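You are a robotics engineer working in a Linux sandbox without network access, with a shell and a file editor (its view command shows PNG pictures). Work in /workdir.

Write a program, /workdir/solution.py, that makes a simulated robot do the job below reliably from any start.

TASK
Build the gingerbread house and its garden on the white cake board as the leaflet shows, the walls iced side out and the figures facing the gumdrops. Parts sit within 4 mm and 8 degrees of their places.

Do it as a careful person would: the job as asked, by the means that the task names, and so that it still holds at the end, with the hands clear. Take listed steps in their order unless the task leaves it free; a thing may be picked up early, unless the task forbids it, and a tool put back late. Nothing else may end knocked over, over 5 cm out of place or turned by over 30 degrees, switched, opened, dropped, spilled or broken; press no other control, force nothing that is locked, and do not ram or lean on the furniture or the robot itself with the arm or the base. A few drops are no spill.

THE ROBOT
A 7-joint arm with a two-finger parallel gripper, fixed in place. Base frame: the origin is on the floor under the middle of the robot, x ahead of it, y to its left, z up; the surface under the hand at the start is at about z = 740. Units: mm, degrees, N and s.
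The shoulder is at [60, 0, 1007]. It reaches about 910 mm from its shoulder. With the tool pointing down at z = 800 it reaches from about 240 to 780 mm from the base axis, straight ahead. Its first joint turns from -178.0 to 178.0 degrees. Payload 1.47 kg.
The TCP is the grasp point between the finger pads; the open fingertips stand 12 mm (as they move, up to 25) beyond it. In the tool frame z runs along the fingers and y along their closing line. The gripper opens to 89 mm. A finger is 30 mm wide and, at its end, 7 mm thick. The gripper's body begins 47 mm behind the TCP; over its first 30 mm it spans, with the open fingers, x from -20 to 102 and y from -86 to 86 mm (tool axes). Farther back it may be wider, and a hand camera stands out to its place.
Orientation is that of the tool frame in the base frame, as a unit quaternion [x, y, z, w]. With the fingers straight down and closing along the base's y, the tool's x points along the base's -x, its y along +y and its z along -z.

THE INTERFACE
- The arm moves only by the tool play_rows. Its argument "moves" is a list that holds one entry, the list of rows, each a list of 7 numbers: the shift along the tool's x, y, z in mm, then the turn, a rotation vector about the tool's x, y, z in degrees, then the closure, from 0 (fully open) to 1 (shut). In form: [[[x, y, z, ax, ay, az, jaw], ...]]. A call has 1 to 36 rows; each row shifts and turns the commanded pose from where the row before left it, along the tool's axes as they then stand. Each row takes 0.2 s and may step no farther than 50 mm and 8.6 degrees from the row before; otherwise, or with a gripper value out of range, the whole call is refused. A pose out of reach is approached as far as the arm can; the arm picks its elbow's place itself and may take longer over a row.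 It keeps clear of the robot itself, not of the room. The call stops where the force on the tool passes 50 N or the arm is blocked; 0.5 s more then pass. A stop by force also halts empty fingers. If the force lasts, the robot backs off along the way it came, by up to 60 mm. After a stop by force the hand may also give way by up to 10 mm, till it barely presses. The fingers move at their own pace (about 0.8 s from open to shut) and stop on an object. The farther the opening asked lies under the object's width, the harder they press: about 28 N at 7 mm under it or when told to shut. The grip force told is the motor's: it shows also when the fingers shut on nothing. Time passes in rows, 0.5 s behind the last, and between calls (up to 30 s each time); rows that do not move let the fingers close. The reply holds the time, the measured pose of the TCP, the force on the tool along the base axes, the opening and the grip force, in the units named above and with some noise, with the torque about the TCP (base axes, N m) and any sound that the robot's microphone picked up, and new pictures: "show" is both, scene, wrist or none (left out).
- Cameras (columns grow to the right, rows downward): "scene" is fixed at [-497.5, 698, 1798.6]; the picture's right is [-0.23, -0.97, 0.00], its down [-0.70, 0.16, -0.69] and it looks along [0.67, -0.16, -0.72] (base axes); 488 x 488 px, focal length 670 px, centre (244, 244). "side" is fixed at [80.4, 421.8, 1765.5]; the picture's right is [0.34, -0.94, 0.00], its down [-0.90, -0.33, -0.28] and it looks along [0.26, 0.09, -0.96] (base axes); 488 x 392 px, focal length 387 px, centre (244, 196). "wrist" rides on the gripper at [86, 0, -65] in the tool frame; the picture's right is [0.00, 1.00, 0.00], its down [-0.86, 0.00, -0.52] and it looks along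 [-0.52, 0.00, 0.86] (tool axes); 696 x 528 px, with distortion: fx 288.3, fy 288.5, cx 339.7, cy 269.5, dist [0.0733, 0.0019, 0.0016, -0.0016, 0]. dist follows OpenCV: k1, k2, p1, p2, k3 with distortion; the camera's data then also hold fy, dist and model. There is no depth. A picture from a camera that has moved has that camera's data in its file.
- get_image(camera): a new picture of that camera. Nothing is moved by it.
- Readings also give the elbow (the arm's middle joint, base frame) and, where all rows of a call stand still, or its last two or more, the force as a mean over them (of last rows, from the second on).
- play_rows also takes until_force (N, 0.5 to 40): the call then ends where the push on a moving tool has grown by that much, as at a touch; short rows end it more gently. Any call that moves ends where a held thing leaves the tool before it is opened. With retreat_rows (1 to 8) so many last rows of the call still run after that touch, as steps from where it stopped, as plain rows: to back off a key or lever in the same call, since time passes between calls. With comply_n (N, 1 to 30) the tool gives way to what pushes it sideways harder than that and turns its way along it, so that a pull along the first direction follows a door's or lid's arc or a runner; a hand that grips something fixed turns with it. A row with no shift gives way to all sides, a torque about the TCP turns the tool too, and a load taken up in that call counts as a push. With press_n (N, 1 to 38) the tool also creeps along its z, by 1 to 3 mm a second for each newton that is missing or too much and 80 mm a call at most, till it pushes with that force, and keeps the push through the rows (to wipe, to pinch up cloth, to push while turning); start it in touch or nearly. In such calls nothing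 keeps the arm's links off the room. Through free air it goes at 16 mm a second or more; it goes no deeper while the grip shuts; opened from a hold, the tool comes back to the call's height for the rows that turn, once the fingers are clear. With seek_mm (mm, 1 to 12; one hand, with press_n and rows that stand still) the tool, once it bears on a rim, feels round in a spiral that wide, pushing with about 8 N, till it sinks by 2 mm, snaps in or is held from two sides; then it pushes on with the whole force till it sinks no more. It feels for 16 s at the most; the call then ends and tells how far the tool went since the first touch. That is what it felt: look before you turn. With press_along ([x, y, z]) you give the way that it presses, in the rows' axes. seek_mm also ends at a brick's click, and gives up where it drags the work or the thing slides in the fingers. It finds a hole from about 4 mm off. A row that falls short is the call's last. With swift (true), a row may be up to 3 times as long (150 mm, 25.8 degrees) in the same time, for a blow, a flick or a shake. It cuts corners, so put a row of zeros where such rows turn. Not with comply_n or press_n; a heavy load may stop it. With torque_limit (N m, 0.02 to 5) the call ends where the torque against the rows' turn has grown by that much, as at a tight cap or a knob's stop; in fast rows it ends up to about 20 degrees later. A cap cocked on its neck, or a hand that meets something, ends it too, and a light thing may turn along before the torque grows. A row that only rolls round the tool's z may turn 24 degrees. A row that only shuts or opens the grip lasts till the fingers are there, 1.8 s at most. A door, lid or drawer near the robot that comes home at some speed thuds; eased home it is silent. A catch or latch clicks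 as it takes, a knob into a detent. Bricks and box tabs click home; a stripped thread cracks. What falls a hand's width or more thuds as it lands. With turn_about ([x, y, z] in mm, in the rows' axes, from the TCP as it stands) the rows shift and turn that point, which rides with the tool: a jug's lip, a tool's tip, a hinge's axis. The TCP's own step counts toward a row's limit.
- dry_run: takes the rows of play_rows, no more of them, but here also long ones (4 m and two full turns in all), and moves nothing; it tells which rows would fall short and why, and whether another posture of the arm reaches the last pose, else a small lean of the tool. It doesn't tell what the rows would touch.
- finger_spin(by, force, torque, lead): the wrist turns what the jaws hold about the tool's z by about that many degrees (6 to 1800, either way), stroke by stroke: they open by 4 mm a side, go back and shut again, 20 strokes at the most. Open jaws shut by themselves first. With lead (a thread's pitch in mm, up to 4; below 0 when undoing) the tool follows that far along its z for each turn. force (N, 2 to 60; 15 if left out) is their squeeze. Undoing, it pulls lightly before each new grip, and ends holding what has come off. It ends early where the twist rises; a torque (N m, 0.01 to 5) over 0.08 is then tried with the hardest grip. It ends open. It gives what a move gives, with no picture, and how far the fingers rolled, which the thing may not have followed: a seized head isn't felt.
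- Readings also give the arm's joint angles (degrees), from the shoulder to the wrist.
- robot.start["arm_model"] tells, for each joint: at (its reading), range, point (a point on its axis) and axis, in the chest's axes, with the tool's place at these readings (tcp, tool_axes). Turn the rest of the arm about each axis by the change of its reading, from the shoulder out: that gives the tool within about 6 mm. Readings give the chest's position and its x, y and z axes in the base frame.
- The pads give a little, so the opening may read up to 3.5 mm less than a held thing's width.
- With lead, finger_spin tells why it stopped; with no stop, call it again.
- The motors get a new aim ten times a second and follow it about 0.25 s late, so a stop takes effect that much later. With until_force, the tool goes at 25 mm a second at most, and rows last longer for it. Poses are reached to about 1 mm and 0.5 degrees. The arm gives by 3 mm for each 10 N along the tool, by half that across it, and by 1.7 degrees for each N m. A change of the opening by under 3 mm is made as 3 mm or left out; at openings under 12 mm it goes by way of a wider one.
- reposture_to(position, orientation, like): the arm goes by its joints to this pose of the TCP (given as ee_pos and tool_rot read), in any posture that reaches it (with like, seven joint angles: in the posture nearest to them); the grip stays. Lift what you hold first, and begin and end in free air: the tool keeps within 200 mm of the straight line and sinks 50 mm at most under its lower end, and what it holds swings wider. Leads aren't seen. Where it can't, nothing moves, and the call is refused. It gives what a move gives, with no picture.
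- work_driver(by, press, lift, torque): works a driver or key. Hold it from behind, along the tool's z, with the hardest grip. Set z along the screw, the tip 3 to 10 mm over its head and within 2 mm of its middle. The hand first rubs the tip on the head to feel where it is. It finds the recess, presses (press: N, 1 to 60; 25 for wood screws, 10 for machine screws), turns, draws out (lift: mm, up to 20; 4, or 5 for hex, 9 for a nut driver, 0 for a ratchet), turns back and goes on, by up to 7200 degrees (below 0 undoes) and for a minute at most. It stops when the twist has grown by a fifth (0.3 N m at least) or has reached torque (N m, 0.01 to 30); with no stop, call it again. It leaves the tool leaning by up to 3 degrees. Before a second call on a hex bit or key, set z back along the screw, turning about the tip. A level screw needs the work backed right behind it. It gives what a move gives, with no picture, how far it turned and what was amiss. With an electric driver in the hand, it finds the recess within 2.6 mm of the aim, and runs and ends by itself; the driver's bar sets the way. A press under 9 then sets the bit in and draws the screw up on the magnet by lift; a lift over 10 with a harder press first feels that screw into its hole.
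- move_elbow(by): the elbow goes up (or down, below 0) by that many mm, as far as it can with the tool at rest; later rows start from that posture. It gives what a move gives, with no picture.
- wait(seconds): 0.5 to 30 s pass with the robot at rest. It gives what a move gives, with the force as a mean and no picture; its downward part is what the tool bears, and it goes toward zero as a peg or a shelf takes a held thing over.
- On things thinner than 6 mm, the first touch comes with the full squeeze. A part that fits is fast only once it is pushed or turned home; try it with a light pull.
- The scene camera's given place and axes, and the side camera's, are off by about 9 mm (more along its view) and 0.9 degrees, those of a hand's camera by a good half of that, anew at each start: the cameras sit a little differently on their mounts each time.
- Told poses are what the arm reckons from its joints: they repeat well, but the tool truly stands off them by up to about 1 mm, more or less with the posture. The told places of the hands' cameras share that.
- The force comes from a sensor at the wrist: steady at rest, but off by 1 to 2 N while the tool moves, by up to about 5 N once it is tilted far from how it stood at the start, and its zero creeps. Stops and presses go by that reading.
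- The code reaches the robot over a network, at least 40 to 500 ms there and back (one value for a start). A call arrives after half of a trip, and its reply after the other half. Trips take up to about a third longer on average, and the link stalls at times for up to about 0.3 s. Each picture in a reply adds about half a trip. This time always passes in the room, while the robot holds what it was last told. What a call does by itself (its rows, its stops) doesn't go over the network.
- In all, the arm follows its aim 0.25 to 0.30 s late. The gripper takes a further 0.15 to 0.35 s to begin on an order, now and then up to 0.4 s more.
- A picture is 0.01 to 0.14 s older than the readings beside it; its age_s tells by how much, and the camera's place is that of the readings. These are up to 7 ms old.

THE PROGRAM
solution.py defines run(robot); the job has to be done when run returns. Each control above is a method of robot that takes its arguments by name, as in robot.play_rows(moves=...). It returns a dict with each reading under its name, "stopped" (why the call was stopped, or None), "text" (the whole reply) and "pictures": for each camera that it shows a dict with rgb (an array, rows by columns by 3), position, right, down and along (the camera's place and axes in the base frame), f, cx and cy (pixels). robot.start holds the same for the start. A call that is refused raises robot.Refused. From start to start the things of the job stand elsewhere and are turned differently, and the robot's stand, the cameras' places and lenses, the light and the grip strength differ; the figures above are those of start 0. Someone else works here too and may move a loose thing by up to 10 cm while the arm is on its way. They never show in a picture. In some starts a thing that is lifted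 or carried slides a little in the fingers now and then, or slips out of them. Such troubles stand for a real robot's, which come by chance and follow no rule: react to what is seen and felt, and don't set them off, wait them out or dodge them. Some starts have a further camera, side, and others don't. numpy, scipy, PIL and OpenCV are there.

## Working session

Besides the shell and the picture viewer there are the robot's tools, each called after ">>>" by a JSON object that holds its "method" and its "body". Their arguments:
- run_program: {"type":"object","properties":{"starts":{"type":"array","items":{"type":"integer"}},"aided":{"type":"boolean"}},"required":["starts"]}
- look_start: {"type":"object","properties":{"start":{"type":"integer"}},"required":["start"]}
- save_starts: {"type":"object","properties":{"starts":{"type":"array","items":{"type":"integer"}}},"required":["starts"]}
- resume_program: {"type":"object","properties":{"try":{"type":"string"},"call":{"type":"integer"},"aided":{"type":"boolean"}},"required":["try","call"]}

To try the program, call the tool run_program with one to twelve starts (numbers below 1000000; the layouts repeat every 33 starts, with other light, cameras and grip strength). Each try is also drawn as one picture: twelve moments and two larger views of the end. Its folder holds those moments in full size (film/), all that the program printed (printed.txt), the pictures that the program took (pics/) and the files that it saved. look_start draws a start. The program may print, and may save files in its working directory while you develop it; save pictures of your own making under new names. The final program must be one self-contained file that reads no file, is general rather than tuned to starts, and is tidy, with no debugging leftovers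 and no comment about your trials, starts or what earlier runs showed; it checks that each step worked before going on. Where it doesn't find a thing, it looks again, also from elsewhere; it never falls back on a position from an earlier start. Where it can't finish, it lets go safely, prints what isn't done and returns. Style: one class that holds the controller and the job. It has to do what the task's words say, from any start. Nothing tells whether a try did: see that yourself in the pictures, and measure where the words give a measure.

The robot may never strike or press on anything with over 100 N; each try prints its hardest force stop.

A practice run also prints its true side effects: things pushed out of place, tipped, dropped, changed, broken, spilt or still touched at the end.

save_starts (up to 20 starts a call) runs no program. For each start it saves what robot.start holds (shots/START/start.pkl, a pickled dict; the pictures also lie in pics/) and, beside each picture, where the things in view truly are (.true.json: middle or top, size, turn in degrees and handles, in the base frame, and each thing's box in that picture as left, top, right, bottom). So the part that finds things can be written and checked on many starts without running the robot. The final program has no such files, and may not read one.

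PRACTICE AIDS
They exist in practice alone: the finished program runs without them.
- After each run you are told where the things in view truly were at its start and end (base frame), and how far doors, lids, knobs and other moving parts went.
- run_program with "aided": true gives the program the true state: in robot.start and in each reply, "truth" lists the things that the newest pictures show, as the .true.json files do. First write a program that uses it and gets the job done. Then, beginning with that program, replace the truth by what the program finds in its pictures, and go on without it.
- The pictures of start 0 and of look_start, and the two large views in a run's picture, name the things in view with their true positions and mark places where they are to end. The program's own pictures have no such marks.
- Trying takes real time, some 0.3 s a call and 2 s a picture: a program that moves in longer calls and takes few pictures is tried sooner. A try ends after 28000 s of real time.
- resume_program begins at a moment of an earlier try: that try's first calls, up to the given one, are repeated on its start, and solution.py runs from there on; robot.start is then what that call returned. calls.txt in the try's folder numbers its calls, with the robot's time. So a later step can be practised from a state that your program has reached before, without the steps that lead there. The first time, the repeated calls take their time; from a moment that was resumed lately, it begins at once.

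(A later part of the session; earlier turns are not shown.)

```bash
cd /workdir && cat src/a_core.py
```

```text
"""Builds the gingerbread house and its garden on the cake board, as the leaflet shows.

Every thing on the table has a small solid model. The models are fitted to the edges in the hand
camera's pictures, and they tell what is hidden from view and where the hand may go.
Poses are 4 x 4 matrices. Units: mm, degrees, N.
"""
import contextlib
import functools
import itertools
import math
from types import SimpleNamespace as Record

import cv2
import numpy as np
from numpy.linalg import inv, norm
from scipy.spatial import ConvexHull
from scipy.spatial.transform import Rotation

UP = np.array([0.0, 0.0, 1.0])
FLAT = (9, 9, 0, 0, 0, 5)      # the slack of a fit for a thing that lies flat


# ---------------------------------------------------------------- poses

def pose(x=0.0, y=0.0, z=0.0, rx=0.0, ry=0.0, rz=0.0):
    """The pose with this shift and this rotation vector."""
    T = np.eye(4)
    T[:3, :3] = cv2.Rodrigues(np.radians([rx, ry, rz], dtype=float))[0]
    T[:3, 3] = x, y, z
    return T


def spin(T):
    """The rotation vector of a pose."""
    return np.degrees(Rotation.from_matrix(T[:3, :3]).as_rotvec())


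def at(point, T):
    """The pose T, brought to this point without turning it."""
    T = T.copy()
    T[:3, 3] = point
    return T


def about(point, T):
    """The turn T, made about this point."""
    return pose(*point) @ T @ pose(*np.negative(point))


def carry(T, points):
    return np.asarray(points) @ T[:3, :3].T + T[:3, 3]


def unit(v):
    return v / np.sqrt((v * v).sum(axis=-1, keepdims=True) + 1e-18)


def cross(a, b):
    """The cross product of two single vectors; much quicker than numpy's."""
    return np.array([a[1] * b[2] - a[2] * b[1], a[2] * b[0] - a[0] * b[2], a[0] * b[1] - a[1] * b[0]])


def angle(a, b):
    return math.degrees(math.atan2(math.hypot(*cross(a, b)), np.dot(a, b)))


def swing(a, b):
    """The shortest turn that takes the direction a to the direction b."""
    return pose(0, 0, 0, *(unit(cross(a, b)) * angle(a, b)))


def bearing(v):
    return np.degrees(np.arctan2(v[1], v[0]))


def wrap(degrees):
    return (degrees + 180) % 360 - 180


def downward(side, pitch=0.0, roll=0.0):
    """Fingers down with the camera toward the bearing `side`; pitch raises the camera."""
    return pose(rz=side) @ pose(rx=180) @ pose(ry=pitch) @ pose(rx=roll)


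def level(T):
    """The pose T, set upright."""
    return at(T[:3, 3], swing(T[:3, 2], UP) @ T)


# ---------------------------------------------------------------- shapes
# An edge sample is five vectors: point, tangent, outward direction, and the two faces' normals.

def samples(starts, ends, outward, first, second, spacing):
    rows = []
    for a, b, *rest in zip(*(np.reshape(v, (-1, 3)) for v in (starts, ends, outward, first, second))):
        count = max(1, int(norm(b - a) / spacing))
        rows += [[a + (b - a) * (k + 0.5) / count, unit(b - a), *rest] for k in range(count)]
    return np.array(rows)


def loft(rings, spacing=2.0):
    """The edge samples of a solid given as a stack of counter-clockwise rings."""
    ahead = np.roll(rings, -1, axis=1)
    sides = unit(np.cross((ahead - rings)[:-1] + (ahead - rings)[1:], rings[1:] - rings[:-1]))
    cap = np.broadcast_to(unit(rings[-1].mean(0) - rings[0].mean(0)), rings[:1].shape)
    faces = np.concatenate([-cap, sides, cap])
    return np.concatenate([samples(a, b, unit(m + n), m, n, spacing) for a, b, m, n in (
        (rings, ahead, faces[:-1], faces[1:]), (rings[:-1], rings[1:], np.roll(sides, 1, axis=1), sides))])


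def rim(outline, sign=1, spacing=4.0):
    """The edge samples of a top face's outline (of a hole in it with sign -1): they always show."""
    ahead = np.roll(outline, -1, axis=0)
    up = np.broadcast_to(UP, outline.shape)
    return samples(outline, ahead, sign * unit(np.cross(ahead - outline, UP)), up, -up, spacing)


def rectangle(x, y, width, depth, z=0.0):
    return np.array([(x + i * width / 2, y + j * depth / 2, z) for i, j in ((-1, -1), (1, -1), (1, 1), (-1, 1))])


def circle(x, y, radius, z=0.0, count=28):
    a = np.arange(count) * 2 * np.pi / count
    return np.stack([x + radius * np.cos(a), y + radius * np.sin(a), np.full(count, z)], axis=1)


def block(width, depth, bottom, top, x=0.0, y=0.0):
    return np.array([rectangle(x, y, width, depth, z) for z in (bottom, top)])


def lathe(*profile):
    return np.array([circle(0, 0, radius, z) for radius, z in profile])


def cutout(*half):
    """A symmetric biscuit that stands in the x-z plane with its iced side toward -y."""
    outline = list(half) + [(-x, z) for x, z in reversed(half) if x > 0.01]
    return np.array([[(x, y, z) for x, z in outline] for y in (3.5, -3.5)], dtype=float)


def arc(x, z, radius, first, last):
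    return [(x + radius * np.cos(a), z + radius * np.sin(a)) for a in np.radians(np.arange(first, last + 1, 15))]


def planes(points):
    """The faces of the convex hull, as rows (normal, offset)."""
    faces = ConvexHull(np.reshape(points, (-1, 3))).equations
    return faces[np.unique(faces.round(3) + 0.0, axis=0, return_index=True)[1]]


def shape(kind, paint, solids, edges=None):
    corners = np.concatenate([s.reshape(-1, 3) for s in solids])
    middle = (corners.min(0) + corners.max(0)) / 2
    return Record(kind=kind, paint=paint, solids=solids, corners=corners, middle=middle,
                  radius=norm(corners - middle, axis=1).max(),
                  hulls=[planes(s[:, ::2] if s.shape[1] == 28 else s) for s in solids],
                  edges=np.concatenate([loft(s) for s in solids]) if edges is None else edges)


def base(paint, width, depth, holes=(), extras=()):
    """A 16 mm plate with its origin in the middle of its top face."""
    edges = np.concatenate([rim(rectangle(0, 0, width, depth)), *holes])
    return shape("base", paint, [block(width, depth, -16, 0), *extras], edges)


def biscuit(*half):
    return shape("biscuit", "ginger", [cutout(*half)])


def mirrored(*places):
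    return [(sign * x, y) for x, y in places for sign in (-1, 1)]


BOARD = base("white", 260, 220, [
    rim(rectangle(0, 40, 111, 108), -1, 3), rim(rectangle(0, 40, 95, 92), 1, 3),
    *(rim(rectangle(x, y, 27, 8), -1, 2.5) for x, y in mirrored((103, 25), (92, -50))),
    *(rim(circle(x, y, 6.45, count=16), -1) for x, y in mirrored((36, -52), (110, 88))),
    *(rim(circle(x, -90, 10.2, count=16), -1) for x in range(-100, 101, 50))])
RACK = base("wood", 250, 270)
TRAY = base("wood", 250, 270, extras=[block(10, 24, 0, 12, x, -71) for x in (-80, 0)])
LEAFLET_FACE = np.array([(-210, 0, 5), (210, 0, 5), (210, 150.7, 266), (-210, 150.7, 266)])
LEAFLET = shape("leaflet", "wood", [np.array([LEAFLET_FACE, LEAFLET_FACE * (1, 1.06, 0)])], rim(LEAFLET_FACE, spacing=6.0))
GABLE = biscuit((55, 0), (55, 49.5), (69.1, 58.5), (75.1, 64.7), (70.1, 69.1), (63.9, 62), (0, 116.3))
WALL = biscuit((45, 0), (45, 66))
TREE = biscuit((13, 0), (13, 19), (23, 19), (23, 20.5), (11.8, 38.6), (17.9, 38.6), (17.9, 40), (7.7, 56.4), (11.8, 56.4),
               (11.8, 58), (0.7, 78.8))
MAN = biscuit((13, 0), (13, 13), (17.7, 14.2), (17.7, 21), (9.6, 35.3), (21.2, 35.3), (22.7, 36.8), (22.7, 43.8), (7.7, 47.8),
              *arc(0, 56.7, 10.8, -45, 90))
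SNOWMAN = biscuit((13, 0), (13, 13.6), *arc(0, 28.9, 19.9, -30, 60), *arc(0, 55.9, 13, -45, 90))
SLAB = shape("slab", "ginger", [block(128, 82, 0, 6), lathe((11, 6), (11, 20), (6, 23))], loft(block(128, 82, 0, 6)))
POST = shape("post", "candy", [lathe((5.2, 0), (6, 1), (6, 59), (5.2, 60))])
RIDGE = shape("ridge", "candy", [lathe((5.2, -60), (6, -59), (6, 59), (5.2, 60))[..., [2, 0, 1]]])
END_FOR_END = pose(z=60, rx=180)       # turns a post over
GUMDROP = shape("gumdrop", None, [lathe((8.5, -9.5), (9.5, -8), (9.2, 1.5), (7.8, 7), (5.5, 10.5))])
SCALLOPS = np.array([(x, y - 10 * abs(np.sin(np.pi * x / 20)), 6.7) for x in range(-60, 61, 2) for y in (-22, -5, 12, 29)])

# Colours as (log red/green, log blue/green), with the board taken as white.
PAINTS = {"ginger": (0.56, -0.8), "red": (1.05, -0.06), "yellow": (0.17, -1.2), "green": (-0.7, -0.63),
          "orange": (0.6, -0.92), "purple": (0.45, 0.7)}

# The leaflet's steps: each part's name and shape, the stand and seat that hold it, and its place on the board.
PEAK = pose(0, 40, 106.3)
STEPS = [
    ("door gable", GABLE, "rack", pose(-42, 35, -10), pose(0, -10, -10)),
    ("back gable", GABLE, "rack", pose(-42, 105, -10), pose(0, 90, -10, rz=180)),
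    ("left wall", WALL, "rack", pose(64, -35, -10), pose(-51.5, 40, -10, rz=-90)),
    ("right wall", WALL, "rack", pose(-64, -35, -10), pose(51.5, 40, -10, rz=90)),
    ("right roof slab", SLAB, None, None, PEAK @ pose(rz=90) @ pose(rx=40) @ pose(y=-42.8)),
    ("left roof slab", SLAB, None, None, PEAK @ pose(rz=-90) @ pose(rx=40) @ pose(y=-42.8)),
    ("ridge stick", RIDGE, "tray", pose(-40, -71, 12), PEAK @ pose(z=6.5, rz=90)),
    ("back left post", POST, "tray", pose(95, -39, -11), pose(-110, 88, -10)),
    ("back right post", POST, "tray", pose(95, 9, -11), pose(110, 88, -10)),
    ("front left post", POST, "tray", pose(95, 57, -11), pose(-36, -52, -10)),
    ("front right post", POST, "tray", pose(95, 105, -11), pose(36, -52, -10)),
    ("left tree", TREE, "rack", pose(92, 35, -10), pose(-103, 25, -10)),
    ("right tree", TREE, "rack", pose(92, 105, -10), pose(103, 25, -10)),
    ("man", MAN, "rack", pose(50, -100, -10), pose(-92, -50, -10)),
    ("snowman", SNOWMAN, "rack", pose(-50, -100, -10), pose(92, -50, -10)),
    *((f"{colour} gumdrop", GUMDROP, None, None, pose(50 * k - 100, -90, 6.5))
      for k, colour in enumerate(("red", "yellow", "green", "orange", "purple")))]

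# For each kind of part: its width, the opening that holds it softly, the least grip force that will do,
# the opening on the way to it, the slack of its fit, and the least score of a fit that shows it is there.
# An opening near or under 6 mm brings the full squeeze, which snaps gingerbread.
HANDLING = {
    "biscuit": Record(width=7, squeeze=6.55, firm=2.5, opening=20, slack=(4, 4, 2, 3, 0.4, 2), sure=0.5),
    "slab": Record(width=22, squeeze=19.2, firm=4.0, opening=34, slack=(6, 6, 4, 4, 4, 6), sure=0.5),
    "ridge": Record(width=12, squeeze=9.7, firm=4.0, opening=22, slack=(6, 6, 2, 0, 2, 5), sure=0.42),
    "post": Record(width=12, squeeze=9.7, firm=4.0, opening=23, slack=(4, 4, 2, 2, 2, 0), sure=0.38),
    "gumdrop": Record(width=18.5, squeeze=16.2, firm=3.0, opening=27, slack=(4, 4, 4, 25, 25, 0), sure=0.38)}

# The hand's pitch and its shift off a gumdrop: a pitched finger takes it with its lower corner.
GUMDROP_HOLDS = [*((0, shift) for shift in (0, -4, 4, -7, 7, -10, 10)), (-30, -10), (-30, -6), (-15, -10), (-15, -5),
                 (15, 5), (15, 10), (30, 6), (30, 10), (45, 8), (45, 11), (60, 10)]


# ---------------------------------------------------------------- the hand

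OPEN = 88.8
LENS = np.array([86.0, 0.0, -65.0])


def fingertip(gap):
    """How far the fingertips stand beyond the tool point at this opening."""
    return 12 - 42.04 + np.sqrt(55.0 ** 2 - (35.465 - (OPEN - gap) / 2) ** 2)


def skin(corners, spacing):
    """Points all over the convex hull of these corners."""
    points = []
    for a, b, c in corners[ConvexHull(corners).simplices]:
        n = int(max(norm(a - b), norm(b - c), norm(c - a)) / spacing) + 1
        i, j = np.triu_indices(n + 1)
        points.append(a + np.outer(i, b - a) / n + np.outer(j - i, c - a) / n)
    points = np.concatenate(points)
    keep = np.unique(np.round(points / spacing * 1.3), axis=0, return_index=True)[1]
    return np.concatenate([corners, points[keep]])


@functools.lru_cache(maxsize=None)
def gripper(gap):
    """The hand at this opening, in the tool frame: the fingers' hulls, and points (x, y, z, slack) on all of it."""
    pad, tip = gap / 2, fingertip(gap)
    finger = [(pad, tip), (pad + 7, tip), (pad + 35, tip - 57), (pad + 30, tip - 70), (pad, tip - 50)]
    links = [(pad + 4, tip - 42), (pad + 36, tip - 58), (pad + 34, tip - 70), (48, -92), (12, -76)]
    near = [np.array([(x, sign * y, z) for y, z in outline for x in (-half, half)])
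            for outline, half in ((finger, 16), (links, 20)) for sign in (-1, 1)]
    far = [np.concatenate([rectangle(0, 0, 44, 60, -52), *block(76, 104, -160, -95)]),
           block(30, 36, -128, -86, x=-48), block(32, 44, -108, -68, x=94),
           np.concatenate([rectangle(35, 0, 4, 30, -115), rectangle(35, 0, 4, 30, -135), *block(4, 30, -108, -90, x=85)]),
           lathe((48, -300), (48, -160))]
    points = [np.insert(skin(s.reshape(-1, 3), spacing), 3, slack, axis=1)
              for solids, spacing, slack in ((near[:2], 4, 0), (near[2:], 7, 2), (far[:4], 10, 4), (far[4:], 25, 10))
              for s in solids]
    return Record(hulls=[planes(s) for s in near + far[:1]], points=np.concatenate(points))


# ---------------------------------------------------------------- pictures

def project(view, points):
    """Pixels of these points; those behind the camera land far outside the picture."""
    c = (points - view.pose[:3, 3]) @ view.pose[:3, :3]
    depth = np.maximum(c[..., 2], 1e-3)
    x, y = np.clip(c[..., 0] / depth, -4, 4), np.clip(c[..., 1] / depth, -4, 4)
    k1, k2, p1, p2, k3 = view.dist
    r = x * x + y * y
    gain = 1 + r * (k1 + r * (k2 + r * k3))
    u = x * gain + 2 * p1 * x * y + p2 * (r + 2 * x * x)
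    v = y * gain + p1 * (r + 2 * y * y) + 2 * p2 * x * y
    return np.stack([u * view.lens[0, 0] + view.lens[0, 2], v * view.lens[1, 1] + view.lens[1, 2]], axis=-1)


def rays(view, pixels):
    flat = cv2.undistortPoints(np.reshape(pixels, (-1, 1, 2)).astype(float), view.lens, view.dist)[:, 0]
    return unit(np.insert(flat, 2, 1, axis=1) @ view.pose[:3, :3].T)


def read(view, pixels):
    """The colours at a 2-d array of pixels."""
    return cv2.remap(view.rgb, pixels.astype(np.float32), None, cv2.INTER_CUBIC, borderMode=cv2.BORDER_REPLICATE)


def framed(view, pixels, border=6):
    height, width = view.rgb.shape[:2]
    return np.all((pixels > border) & (pixels < (width - border, height - border)), axis=-1)


def chroma(rgb):
    logs = np.log(np.maximum(rgb, 0) + 6)
    return logs[..., ::2] - logs[..., 1:2]


def likeness(rgb, paint):
    """A measure that is higher on a thing of this paint than on what is around it."""
    if paint in ("white", "wood"):
        return np.log(np.maximum(rgb[..., 2 if paint == "white" else 0], 0) + 6)
    if paint == "candy":
        return np.minimum(chroma(rgb) @ (0.5, 1.5), 0.25)
    a, b = unit(np.array(PAINTS[paint]))
    return np.minimum(chroma(rgb) @ (a, b), norm(PAINTS[paint])) - 1.5 * abs(chroma(rgb) @ (-b, a))


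def crosses(starts, ends, faces):
    """Whether each line from a start to its end runs through the convex solid."""
    a = starts @ faces[:, :3].T + faces[:, 3]
    b = ends @ faces[:, :3].T + faces[:, 3]
    share = a / np.where(a == b, 1e-9, a - b)
    enters = np.where(a > 0, np.where(b < 0, share, 2), 0).max(axis=-1)
    leaves = np.where(b > 0, np.where(a < 0, share, -1), 1).min(axis=-1)
    return enters < leaves


def outline(edges, T, view):
    """The edge samples that make up the outline of a thing at the pose T in this view."""
    sight = carry(inv(T), view.pose[:3, 3]) - edges[:, 0]
    return edges[np.sum(sight * edges[:, 3], axis=1) * np.sum(sight * edges[:, 4], axis=1) < 0]


def stencil(view, solids, T):
    """The pixels that these solids cover at the pose T."""
    mask = np.zeros(view.rgb.shape[:2], np.uint8)
    for rings in solids:
        rings = np.round(8 * project(view, carry(T, rings))).astype(np.int32)
        ahead = np.roll(rings, -1, axis=1)
        for face in [rings[0], rings[-1], *np.stack([rings[:-1], ahead[:-1], ahead[1:], rings[1:]], axis=2).reshape(-1, 4, 2)]:
            cv2.fillPoly(mask, [face], 1, shift=3)
    return mask


def trace(view, edges, T):
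    """The pixel of each edge sample, and the outward normal of its edge in the picture."""
    pixels, ahead, away = (project(view, carry(T, edges[:, 0] + 0.2 * edges[:, k] * bool(k))) for k in range(3))
    normal = unit(ahead - pixels)[:, ::-1] * (1, -1)
    return pixels, normal * np.where(np.sum(normal * (away - pixels), axis=1) < 0, -1, 1)[:, None]


def find_edges(view, pixels, normal, paint, reach):
    """Looks up to `reach` pixels along each normal for the edge of a thing: gives its offset and its contrast."""
    along = normal[:, ::-1] * (1, -1)
    steps = np.arange(-reach - 2.5, reach + 2.6, 0.5)
    line = pixels[:, None] + steps[:, None] * normal[:, None]
    colours = np.mean([read(view, line + side * along[:, None]) for side in (-1, 0, 1)], axis=0)
    tone = likeness(colours, paint)
    drop = (tone[:, :-10] + tone[:, 2:-8] - tone[:, 8:-2] - tone[:, 10:]) / 2
    slope = norm(colours[:, 5:-3] - colours[:, 3:-5], axis=2)
    left, top, right = slope[:, :-2], slope[:, 1:-1], slope[:, 2:]
    merit = np.clip(drop, 0, 0.6) * np.sqrt(top) * ((top >= left) & (top > right))
    index = np.arange(len(pixels)), np.argmax(merit * np.exp(-0.5 * (steps[5:-5] / reach) ** 2), axis=1)
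    fraction = 0.25 * (left - right)[index] / np.minimum((left + right - 2 * top)[index], -1e-6)
    return steps[5:-5][index[1]] + fraction, drop[index] * (merit[index] > 0)


def misfit(found, view, T):
    """How many pixels each edge sample of a thing at the pose T lies off the edge that was found for it."""
    return np.sum((project(view, carry(T, found.points)) - found.pixels) * found.normal, axis=1)


def adjust(errors, x, slack, scale):
    """Robust least squares for x, whose entries are held near zero by the standard deviations `slack`."""
    x = x.copy()
    free = np.flatnonzero(slack)
    r = errors(x)
    J = np.stack([(errors(x + 0.02 * np.eye(len(x))[i]) - r) / 0.02 for i in free], axis=1)
    prior, step = 1 / np.square(slack)[free], np.zeros(len(free))
    for width in (2 * scale, scale, scale, scale):
        weights = 0.5 / (1 + ((r + J @ step) / width) ** 2) / max(1.0, width)
        step = -np.linalg.solve((J.T * weights) @ J + np.diag(prior), (J.T * weights) @ r + prior * x[free])
    x[free] += step
    return x


def cheapest(options, surcharge, usual=0.0):
    """The best of the (cost, option) pairs once each has had its surcharge added; (inf, None) if none will do.

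    The search ends where an option would need less than the usual surcharge to win."""
    best, least = None, np.inf
    for cost, option in sorted(options, key=lambda pair: pair[0]):
        if cost + usual >= least:
            break
        total = cost + surcharge(option)
        if total < least:
            best, least = option, total
    return least, best


def leg(start, end, twist, step=40.0, turn=7.5):
    """The poses from start to end; the hand rolls by `twist` on the way."""
    lean, other = (spin(swing(-UP, T[:3, 2])) for T in (start, end))
    first = side_of(start)
    count = int(max(norm((end - start)[:3, 3]) / step, np.hypot(twist, norm(other - lean)) / turn)) + 1
    return [pose(*(start + t * (end - start))[:3, 3], *(lean + t * (other - lean))) @ downward(first + t * twist)
            for t in np.arange(1, count + 1) / count]


def side_of(T):
    """The bearing of the hand's camera, with the hand's lean taken out."""
    return bearing((swing(T[:3, 2], -UP) @ T)[:3, 0])


def blobs(view, paint, mask=0):
    """The patches of this paint in a picture: middle pixel, area and how round each is."""
    tone = likeness(cv2.GaussianBlur(view.rgb, (0, 0), 0.8), paint)
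    patch = ((tone > 0.62 * norm(PAINTS[paint])) & (mask == 0)).astype(np.uint8)
    found = []
    for contour in cv2.findContours(cv2.morphologyEx(patch, cv2.MORPH_OPEN, np.ones((3, 3))),
                                    cv2.RETR_EXTERNAL, cv2.CHAIN_APPROX_NONE)[0]:
        m = cv2.moments(cv2.convexHull(contour))
        if m["m00"] > 20:
            found.append((np.array([m["m10"], m["m01"]]) / m["m00"], m["m00"],
                          cv2.contourArea(contour) / (np.pi * cv2.minEnclosingCircle(contour)[1] ** 2)))
    return found


def is_red(view, points):
    return likeness(read(view, project(view, points)[None])[0], "red") > 0.25 * norm(PAINTS["red"])


def triangulate(views, paint, near):
    """Where the patch of this paint is that the views show near a point; that point settles what they leave open."""
    weight, total = 0.01 * np.eye(3), 0.01 * near
    for view in views:
        eye = view.pose[:3, 3]
        sights = [rays(view, pixel)[0] for pixel, area, _ in blobs(view, paint) if 150 < area < 9000]
        off, across = min(((norm(cross(sight, near - eye)), np.eye(3) - np.outer(sight, sight)) for sight in sights),
                          key=lambda pair: pair[0], default=(np.inf, None))
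        if off < 29:
            weight, total = weight + across, total + across @ eye
    return np.linalg.solve(weight, total)
```

```bash
cd /workdir && cat src/b_ctl.py
```

```text
class Builder:
    """The controller and the job."""

    def __init__(self, robot):
        self.robot = robot
        self.shoulder = np.add(robot.start["chest position"], robot.start["arm_model"]["point"][1])
        self.table = 740.0
        self.floor = self.table + 275      # the hand stays above this; it is lowered once the table is mapped
        self.lens_error = np.eye(4)        # the hand camera's true pose within its told pose
        self.gains = {}                    # each camera's white balance
        self.things = []
        self.held = self.hold = None       # the thing in the fingers, and its pose in the tool frame
        self.gap = OPEN                    # the opening asked for
        self.tray_pulls = 0
        self.trouble = "none"
        self.note(robot.start)
        self.aim = self.tool               # the commanded pose
        self.board = self.add("board", BOARD)
        self.rack = self.add("rack", RACK)
        self.tray = self.add("tray", TRAY)
        self.leaflet = self.add("leaflet", LEAFLET)
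        self.parts = [self.add(*step) for step in STEPS]

    # ------------------------------------------------------------ the model of the table

    def add(self, name, form, stand=None, seat=None, goal=None):
        thing = Record(name=name, shape=form, kind=form.kind, paint=form.paint or name.split()[0], pose=None,
                       low=None, high=None, on=stand and getattr(self, stand), seat=seat, goal=goal, done=False, misses=0)
        self.things.append(thing)
        return thing

    def put(self, thing, T):
        """Sets the pose of a thing; what stands on it goes along. With None it is lost, and its last bounds are kept."""
        for other in self.things:
            if other.on is thing and T is not None and (thing.pose is None or other.pose is not None):
                self.put(other, T @ (other.seat if thing.pose is None else inv(thing.pose) @ other.pose))
        thing.pose = T
        if T is not None:
            corners = carry(T, thing.shape.corners)
            thing.low, thing.high = corners.min(0), corners.max(0)
            thing.hulls = [faces @ inv(T) for faces in thing.shape.hulls]

    def known(self, *but):
        return [t for t in self.things if t.pose is not None and not any(t is other for other in but)]

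    @staticmethod
    def middle(thing):
        return carry(thing.pose, thing.shape.middle)

    def hidden(self, points, eye, thing=None, view=None):
        """Which points are out of sight from the eye, or seen against something of the thing's own paint."""
        out = np.zeros(len(points), bool)
        beyond = points + 150 * unit(points - eye)
        for other in self.known(thing):
            alike = thing is not None and other.paint == thing.paint != "wood"
            margin = -1.0 if other.kind == "base" else 1.5
            for faces in other.hulls:
                out |= crosses(beyond if alike else points, eye, faces - (0, 0, 0, margin))
        if view is not None:
            back = inv(view.tool)
            for faces in gripper(round(view.gap)).hulls:
                out |= crosses(points, eye, faces @ back - (0, 0, 0, 1.5))
        return out

    def clearance(self, T, gap, but=(), load=None):
        """The least distance (up to 25 mm) from the hand and its load to the things on the table."""
        points = gripper(round(gap)).points
        if load is not None:
            points = np.concatenate([points, np.insert(load, 3, 0, axis=1)])
        arm = self.posture(T)
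        slack = np.append(points[:, 3], [60] * 5)
        points = np.concatenate([carry(T, points[:, :3]), np.linspace(arm.wrist, arm.elbow, 5)])
        least = min(25.0, np.min(points[:, 2] - slack) - self.floor)
        low, high = (points - slack[:, None]).T.copy(), (points + slack[:, None]).T.copy()
        for thing in self.known(self.held, *but):
            near = np.all((low < thing.high[:, None] + least) & (high > thing.low[:, None] - least), axis=0)
            if near.any():
                for faces in thing.hulls:
                    least = min(least, np.min((points[near] @ faces[:, :3].T + faces[:, 3]).max(1) - slack[near]))
        return least

    # ------------------------------------------------------------ the arm

    def posture(self, T):
        """The arm's shape for this tool pose, with the elbow up."""
        z = T[:3, 2]
        hub = T[:3, 3] - 247 * z - self.shoulder
        level_axis = unit(cross(UP, hub))
        forearm = unit(hub) + 0.3 * cross(level_axis, unit(hub))
        for _ in range(3):
            offset = unit(forearm - (forearm @ z) * z)
            wrist = hub - 76 * offset
            span = norm(wrist)
            along = wrist / span
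            below = unit(along * along[2] - UP)
            dip = np.arccos(min(1.0, (span ** 2 + 351.2 ** 2 - 297.7 ** 2) / (2 * 351.2 * span)))
            forearm = np.cos(dip + 0.2225) * along + np.sin(dip + 0.2225) * below
        return Record(span=span, bend=angle(forearm, z), roll=angle(cross(forearm, z), level_axis),
                      twist=angle(offset, T[:3, 0]), wrist=self.shoulder + wrist,
                      elbow=self.shoulder + wrist - 351.2 * (np.cos(dip) * along + np.sin(dip) * below))

    def strain(self, T):
        """The cost of a tool pose: zero where it is easy for the arm, infinite where the arm can't take it."""
        arm = self.posture(T)
        excess = ((arm.span - 600) / 42, (230 - arm.span) / 70, (35 - arm.bend) / 23, (arm.bend - 125) / 30,
                  (arm.roll - 55) / 45, (arm.twist - 120) / 42, (abs(self.twist(T)) - 125) / 40)
        return np.inf if max(excess) > 1 else 2 * sum(max(0, e) ** 2 for e in excess)

    def twist(self, T):
        """How far the hand is rolled from the middle of the last joint's range."""
        twist = wrap(side_of(T) - bearing(T[:3, 3] - 247 * T[:3, 2] - self.shoulder))
        if T is self.aim:
            return wrap(twist + self.reply["joint angles"][6]) - self.reply["joint angles"][6]
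        return twist

    def path(self, waypoints, step=40.0, turn=7.5):
        poses, start = [], self.aim
        for end in waypoints:
            roll = self.twist(end) - self.twist(start)
            poses += leg(start, end, roll + wrap(side_of(end) - side_of(start) - roll), step, turn)
            start = end
        return poses

    def note(self, reply):
        self.reply = reply
        self.shots += "wrist" in (reply.get("pictures") or {})  #D
        self.tool = pose(*reply["ee_pos"], *Rotation.from_quat(reply["tool_rot"]).as_rotvec(degrees=True))
        if self.held is not None:
            self.put(self.held, self.tool @ self.hold)

    def play(self, poses, show="none", **options):
        """Runs through the poses. Gives False where a wanted touch ended the move early.

        The robot rounds each row, so the rows are rounded here and each makes up for the one before."""
        for first in range(0, len(poses), 36):
            rows, aims = [], [self.aim]
            for T in poses[first:first + 36]:
                step = inv(aims[-1]) @ T
                rows.append([*step[:3, 3].round(1).tolist(), *spin(step).round(2).tolist(), float(1 - self.gap / OPEN)])
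                aims.append(aims[-1] @ pose(*rows[-1][:6]))
            self.note(self.robot.play_rows(moves=[rows], show=show if first + 36 >= len(poses) else "none", **options))
            self.calls += 1  #D
            self.aim, stopped = aims[-1], self.reply["stopped"]
            self.watch()  #D
            if self.held is not None and self.reply["grip_force"] < 0.5:
                self.log("LOST", stopped, self.extra(), self.reply["finger_gap"], self.reply["grip_force"])  #D
                self.put(self.held, None)
                self.aim, self.held = self.tool, None
                raise RuntimeError("it slipped out of the fingers")
            if stopped or "out of reach" in self.reply["text"]:
                self.aim = self.tool
                if "until_force" not in options or not stopped: self.log("STOP", stopped, self.extra())  #D
                if stopped and "until_force" in options:
                    return False
                raise RuntimeError(f"a move was cut short: {stopped or 'out of reach'}")
            if self.extra(): self.log("TEXT", self.extra())  #D
        error = inv(self.aim) @ self.tool
        if norm(error[:3, 3]) > 2.5: self.log("OFF", error[:3, 3], spin(error), self.reply["joint angles"])  #D
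        if not any(rows[-1][:6]):
            self.aim = self.aim @ pose(*(0.25 * error[:3, 3]), *(0.25 * spin(error)))
        return True

    def move(self, *waypoints, step=40.0, rest=1, **options):
        poses = self.path(waypoints, step)
        return self.play(poses + poses[-1:] * rest, **options)

    def within_reach(self, T):
        """The pose, drawn toward the robot as far as the arm needs."""
        for _ in range(30):
            if self.posture(T).span < 630:
                break
            T = pose(*(10 * unit((self.shoulder - T[:3, 3]) * (1, 1, 0)))) @ T
        return T

    def route(self, goal, **options):
        """Goes to the goal by the lowest way that stays clear of everything."""
        load = None if self.held is None else carry(self.hold, self.held.shape.edges[::3, 0])
        wanted = min(20.0, *(self.clearance(T, self.gap, load=load) - 0.5 for T in (self.aim, goal)))
        top = max(self.aim[2, 3], goal[2, 3])
        best, widest = None, -np.inf
        for rise in (None, 0, 30, 60, 100, 150, 200, 250):
            way = [goal] if rise is None else [self.within_reach(at((*T[:2, 3], top + rise), T))
                                               for T in (self.aim, goal)] + [goal]
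            room = 0.0
            for T in self.path(way, 15.0):
                ends = min(norm((T - end)[:3, 3]) for end in (self.aim, goal))
                clearance = self.clearance(T, self.gap, load=load)
                blocked = clearance < min(wanted, 2.0) - 0.5 or self.posture(T).span > 644
                room = -np.inf if blocked else min(room, clearance - min(20.0, wanted + ends / 6))
                if room <= widest:
                    break
            if room > widest:
                best, widest = way, room
            if room == 0:
                break
        if widest < 0: self.log("tight way", widest, wanted)  #D
        if best is None:
            raise RuntimeError("there is no clear way")
        self.move(*best, **options)

    def overhead(self):
        """An easy pose high above the table, in the direction in which the hand is now."""
        out = bearing(self.aim[:3, 3] - self.shoulder)
        place = self.shoulder[:2] + 460 * pose(rz=out)[:2, 0]
        return at((*place, max(self.floor + 45, self.table + 300)), downward(out + np.clip(self.twist(self.aim), -100, 100)))

    def unwind(self):
        """Brings the arm back to its plain posture, high over the table."""
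        above = self.overhead()
        if abs(self.reply["joint angles"][0]) < 170:
            self.route(above)
        self.log("unwind", self.reply["joint angles"])  #D
        like = [bearing(above[:3, 3] - self.shoulder), 0, 0, self.reply["joint angles"][3], 0, 70, -self.twist(above)]
        self.note(self.robot.reposture_to(position=above[:3, 3].tolist(), like=[float(joint) for joint in like],
                                          orientation=Rotation.from_matrix(above[:3, :3]).as_quat().tolist()))
        self.log("unwound", self.reply["joint angles"], self.extra())  #D
        self.aim = self.tool

    def travel(self, goal, **options):
        """Takes the route to the goal. Rows wind the shoulder round by and by, so it is first unwound where needed."""
        joints, far = self.reply["joint angles"], norm((goal - self.aim)[:3, 3]) > 120
        if abs(joints[0]) > 160 or abs(joints[2]) > (80 if not far else 65 if joints[1] > -10 else 35):
            with contextlib.suppress(self.robot.Refused):
                self.unwind()
        self.route(goal, **options)

    def set_gap(self, gap):
        self.gap = gap
        self.play([self.aim])

    # ------------------------------------------------------------ seeing

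    def view(self, camera, picture):
        told = np.eye(4)
        u, _, v = np.linalg.svd(np.transpose([picture["right"], picture["down"], picture["along"]]))
        told[:3, :3], told[:3, 3] = u @ v, picture["position"]
        lens = np.array([[picture["f"], 0, picture["cx"]], [0, picture.get("fy", picture["f"]), picture["cy"]], [0, 0, 1]])
        return Record(camera=camera, told=told, pose=told @ self.lens_error if camera == "wrist" else told,
                      number=self.shots - 1 if camera == "wrist" else 0,  #D
                      lens=lens, dist=np.array(picture.get("dist", np.zeros(5)), float), tool=self.tool,
                      gap=self.reply["finger_gap"],
                      rgb=(picture["rgb"] * self.gains.get(camera, 1.0)).astype(np.float32))

    def view_from(self, T):
        self.travel(T, rest=2, show="wrist")
        return self.latest()

    def latest(self):
        return self.view("wrist", self.reply["pictures"]["wrist"])

    def look(self, point, distance, toward=UP, like=None, earlier=(), thing=None):
        """A picture of the point from about this distance and direction, and from elsewhere than the earlier views."""
        like = self.aim if like is None else like
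        spots = [(u, v) for u in (0, -0.35, 0.35, -0.7, 0.7) for v in (-0.15, -0.45)]
        sights = unit(np.array([(-0.52 - 0.855 * v, u, 0.855 - 0.52 * v) for u, v in spots]))
        size = np.degrees(np.arctan2(thing.shape.radius, distance)) if thing else 0
        spill = [max(0, size + np.degrees(np.arctan(max(abs(u) * 0.8, -v))) - 40) / 4 for u, v in spots]
        options = []
        for R in [like] + [downward(side, *lean) for side in range(0, 360, 30)
                           for lean in ((0, 0), (20, 0), (35, 0), (-15, 0), (10, 25), (10, -25))]:
            turning = norm(spin(inv(like) @ R)) / 70
            for (u, v), outside, sight in zip(spots, spill, sights @ R[:3, :3].T):
                cost = turning + 2 * u * u + abs(v) + outside + angle(-sight, toward) / 12
                cost += sum(max(0, 35 - angle(sight, point - view.pose[:3, 3])) / 8 for view in earlier)
                options += [(cost + 2.5 * (far - 1), at(point - sight * distance * far - R[:3, :3] @ LENS, R))
                            for far in (1, 1.3, 1.7, 2.3)]

        def surcharge(T):
            strain = self.strain(T)
            if strain == np.inf or self.clearance(T, self.gap) < 16:
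                return np.inf
            blocked = self.hidden(np.array([point + UP]), carry(T, LENS), thing)[0]
            return 2 * strain + max(0, self.posture(T).roll - 25) / 20 + 4 * blocked

        _, best = cheapest(options, surcharge)
        if best is None:
            raise RuntimeError("there is no place to look from")
        return self.view_from(best)

    def match(self, thing, T, view, reach):
        """The thing's visible edge samples, and where the picture shows them."""
        edges = outline(thing.shape.edges, T, view)
        pixels, normal = trace(view, edges, T)
        seen = framed(view, pixels) & ~self.hidden(carry(T, edges[:, 0]), view.pose[:3, 3], thing, view)
        if thing.kind == "biscuit":
            columns, rows = np.round(pixels + 2.5 * normal)[seen].astype(int).T
            seen[seen] = stencil(view, thing.shape.solids, T)[rows, columns] == 0
        if thing.kind == "base":
            # A plate's rim is passed over where the foot of its side lies close enough to be taken for it.
            side = np.sum((project(view, carry(T, edges[:, 0] - 16 * UP)) - pixels) * normal, axis=1)
            seen &= (side < 0.4) | (side > reach + 2)
        if not seen.any():
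            return None
        points, pixels, normal = edges[seen, 0], pixels[seen], normal[seen]
        offset, contrast = find_edges(view, pixels, normal, thing.paint, reach)
        good = contrast > 0.08
        return Record(view=view, points=points[good], normal=normal[good], count=len(points),
                      pixels=(pixels + normal * offset[:, None])[good], hits=np.sum(good / (1 + offset ** 4)))

    def fit(self, thing, views, slack, start=None, reach=6, axes=None):
        """Fits a thing to the views, within the slack along and about the given axes (else its own).

        Gives its pose and the share of its visible outline that lies on edges in the pictures."""
        start = thing.pose if start is None else start
        axes = start if axes is None else axes
        within, x, score = inv(axes) @ start, np.zeros(6), 0.0
        for reach in (reach, reach // 2 + 1, min(reach, 3), 2, 2):
            found = [m for view in views if (m := self.match(thing, axes @ pose(*x) @ within, view, reach))]
            if sum(len(m.points) for m in found) < 10:
                x, score = np.zeros(6), 0.0
                break
            score = sum(m.hits for m in found) / (sum(m.count for m in found) + 5)
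            x = adjust(lambda x: np.concatenate([misfit(m, m.view, axes @ pose(*x) @ within) for m in found]),
                       x, np.array(slack, float), reach / 5)
        T = axes @ pose(*x) @ within
        if thing.paint == "candy" and thing is not self.held:
            score = (score + self.stripes(thing, T, views)) / 2
        if found: self.draw(thing, T, found, x, score)  #D
        return T, score

    def stripes(self, thing, T, views):
        """How well the views show red stripes along a candy stick at the pose T, whose white parts hardly show."""
        axis = carry(T, np.linspace(*thing.shape.solids[0][[0, -1]].mean(axis=1), 50))
        along, red = unit(axis[-1] - axis[0]), []
        for view in views:
            sight = unit(view.pose[:3, 3] - axis)
            points = axis + 6 * unit(sight - np.outer(sight @ along, along))
            seen = framed(view, project(view, points)) & ~self.hidden(points, view.pose[:3, 3], thing, view)
            red += list(is_red(view, points)[seen & (abs(sight @ along) < 0.95)])
        return min(1.0, 2.2 * sum(red) / (len(red) + 3))

    def sweep(self, thing, views, around, radius, turns, step):
        """Tries every shift within the radius and each of these turns about the vertical; gives the best poses."""
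        inner = int(radius / step)
        outer = inner + int(norm(thing.shape.corners, axis=1).max() / step) + 2
        ground = around[:2, 3] + step * np.moveaxis(np.mgrid[-outer:outer + 1, -outer:outer + 1], 0, 2)

        @functools.lru_cache(maxsize=None)
        def slopes(number, height):
            pixels = project(views[number], np.insert(ground, 2, height, axis=2))
            tone = cv2.GaussianBlur(likeness(read(views[number], pixels), thing.paint).astype(np.float32), (0, 0), 0.8)
            slope = np.array(np.gradient(tone))
            return slope / (norm(slope, axis=0) + 0.05) * framed(views[number], pixels, 2)

        results = []
        for turn in turns:
            T = at(around[:3, 3], pose(rz=turn) @ around)
            total, count = np.zeros((2 * inner + 1, 2 * inner + 1), np.float32), 0
            for number, view in enumerate(views):
                edges = outline(thing.shape.edges, T, view)
                edges = edges[::len(edges) // 130 + 1]
                points = carry(T, edges[:, 0])
                normals = np.cross(points - view.pose[:3, 3], edges[:, 1] @ T[:3, :3].T)
                normals = unit(normals[:, :2] * np.sum(normals * (edges[:, 2] @ T[:3, :3].T), axis=1)[:, None])
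                cells = np.round((points[:, :2] - around[:2, 3]) / step).astype(int) + outer
                for (i, j), height, (a, b) in zip(cells, points[:, 2], normals.astype(np.float32)):
                    slope = slopes(number, 2 * round(height / 2))[:, i - inner:i + inner + 1, j - inner:j + inner + 1]
                    total -= a * slope[0] + b * slope[1]
                count += len(edges)
            best = np.unravel_index(np.argmax(total), total.shape)
            results.append((total.max() / count, pose(*(np.subtract(best, inner) * step)) @ T))
        return [T for _, T in sorted(results, key=lambda result: -result[0])]

    def search(self, thing, views, around, radius, turns, step, slack=FLAT):
        """Sweeps for a thing and fits the likeliest poses. Gives the best pose and its score."""
        return max((self.fit(thing, views, slack, T) for T in self.sweep(thing, views, around, radius, turns, step)[:3]),
                   key=lambda result: result[1])

    # ------------------------------------------------------------ the survey

    def find_board(self):
        """Finds the board in the fixed cameras' pictures, else by panning the hand camera over the table."""
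        ahead = pose(*(self.shoulder[:2] + (380, 0)), self.table + 16)
        guesses = [self.search(self.board, [self.view(camera, picture)], ahead, 620, range(0, 360, 3), 5)
                   for camera, picture in self.robot.start["pictures"].items()]
        self.log("guesses", [(T[:2, 3], round(bearing(T[:3, 0])), round(s, 2)) for T, s in guesses])  #D
        places = [T[:3, 3] for T, _ in sorted(guesses, key=lambda guess: -guess[1])]
        places += [carry(pose(rz=turn), ahead[:3, 3]) for turn in (0, 45, -45, 90, -90)]
        twist = self.twist(self.aim)
        above = (*self.aim[:2, 3], max(self.aim[2, 3], self.floor + 45))
        self.move(self.within_reach(at(above, pose(rz=np.clip(twist, -90, 90) - twist) @ self.aim)))
        for place in places:
            view = self.look(place, 380, like=downward(bearing(place - self.shoulder), 15))
            T, score = self.search(self.board, [view], pose(*place), 250, range(0, 360, 3), 4, (9, 9, 9, 1, 1, 5))
            self.log("board", T[:3, 3], bearing(T[:3, 0]), score)  #D
            if score > 0.55:
                self.put(self.board, T)
                return view
        raise RuntimeError("the board was not found")

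    def find_stands(self, views):
        """Finds the leaflet behind the board, the rack to its left and the tray to its right."""
        for thing, place, seen in ((self.leaflet, (175, 170, -16), (175, 190, 0)),
                                   (self.tray, (290, -20, 0), (290, -20, 0)), (self.rack, (-290, -20, 0), (-290, -20, 0))):
            around, own = level(self.board.pose) @ pose(*place), []
            for attempt in range(4):
                own.append(self.look(carry(self.board.pose, seen), 380, earlier=own))
                T, score = self.search(thing, views + own, around, 150, np.arange(-25, 26, 2), 4, (9, 9, 4, 0, 0, 5))
                self.log(thing.name, (inv(self.board.pose) @ T)[:3, 3], bearing((inv(self.board.pose) @ T)[:3, 0]), score)  #D
                if score > 0.4:
                    break
            else:
                raise RuntimeError(f"the {thing.name} was not found")
            self.put(thing, T)
            views = views + own
        return views

    def calibrate(self, far_views):
        """Finds how the hand camera truly sits, from these views of the board and from close ones all round."""
        centre = self.board.pose[:3, 3]
        out = bearing(centre - self.shoulder)
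        views = list(far_views)
        for side, pitch, distance in ((115, 0, 215), (60, 30, 190), (10, -10, 240), (-50, 25, 190), (-115, 0, 215),
                                      (-90, 30, 200)):
            like = downward(out + side, pitch)
            views.append(self.look(centre, distance, toward=like[:3, :3] @ (0.39, 0, -0.92), like=like))
        start, x = level(self.board.pose), np.zeros(12)

        def seen(view, x):
            return Record(**{**vars(view), "pose": view.told @ pose(*x[6:])})

        # To begin with, the board is sought in each view by itself.
        alone = [self.search(self.board, [view], start, 36, range(-4, 5), 3, (9, 9, 9, 1, 1, 3)) for view in views]
        found = [self.match(self.board, T, view, 2) for view, (T, score) in zip(views, alone) if score > 0.4]
        self.log("alone", [round(s, 2) for _, s in alone])  #D
        for reach in (30, 12, 5, 3, 2, 2):
            if reach < 10:
                found = [m for view in views if (m := self.match(self.board, start @ pose(*x[:6]), seen(view, x), reach))]
            if len(found) < 3:
                raise RuntimeError("the board is not where it was")
            x = adjust(lambda x: np.concatenate([misfit(m, seen(m.view, x), start @ pose(*x[:6])) for m in found]),
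                       x, np.array((20, 20, 9, 0, 0, 3, 6, 6, 6, 1, 1, 1.0)), reach / 5)
        self.log("calibration", x, [round(m.hits / m.count, 2) for m in found])  #D
        if sum(m.hits for m in found) < 0.6 * sum(m.count for m in found):
            raise RuntimeError("the board is not where it was")
        self.lens_error = pose(*x[6:])
        self.put(self.board, start @ pose(*x[:6]))
        self.floor = self.table = self.board.pose[2, 3] - 16
        views = [seen(view, x) for view in views]
        top = carry(self.board.pose, np.insert(np.mgrid[-120:121:8, -100:101:8].reshape(2, -1).T, 2, 0, axis=1))
        white = np.median(np.concatenate([read(view, project(view, top)[None])[0] for view in views[-6:]]), axis=0)
        self.gains["wrist"] = white[1] / white
        self.log("white", white, self.board.pose[:3, 3], bearing(self.board.pose[:3, 0]))  #D
        for thing, height in ((self.leaflet, 0), (self.rack, 16), (self.tray, 16)):
            start = at((*thing.pose[:2, 3], self.table + height), level(thing.pose))
            T, score = self.search(thing, views[:-6], start, 30, range(-3, 4), 3, (9, 9, 0, 0, 0, 3))
            self.put(thing, self.fit(thing, views, (9, 9, 1, 0, 0, 3), T, 4)[0])
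            self.log("  stand", thing.name, (inv(start) @ thing.pose)[:3, 3], score, self.fit(thing, views, (9, 9, 1, 0, 0, 3), T, 4)[1])  #D
```

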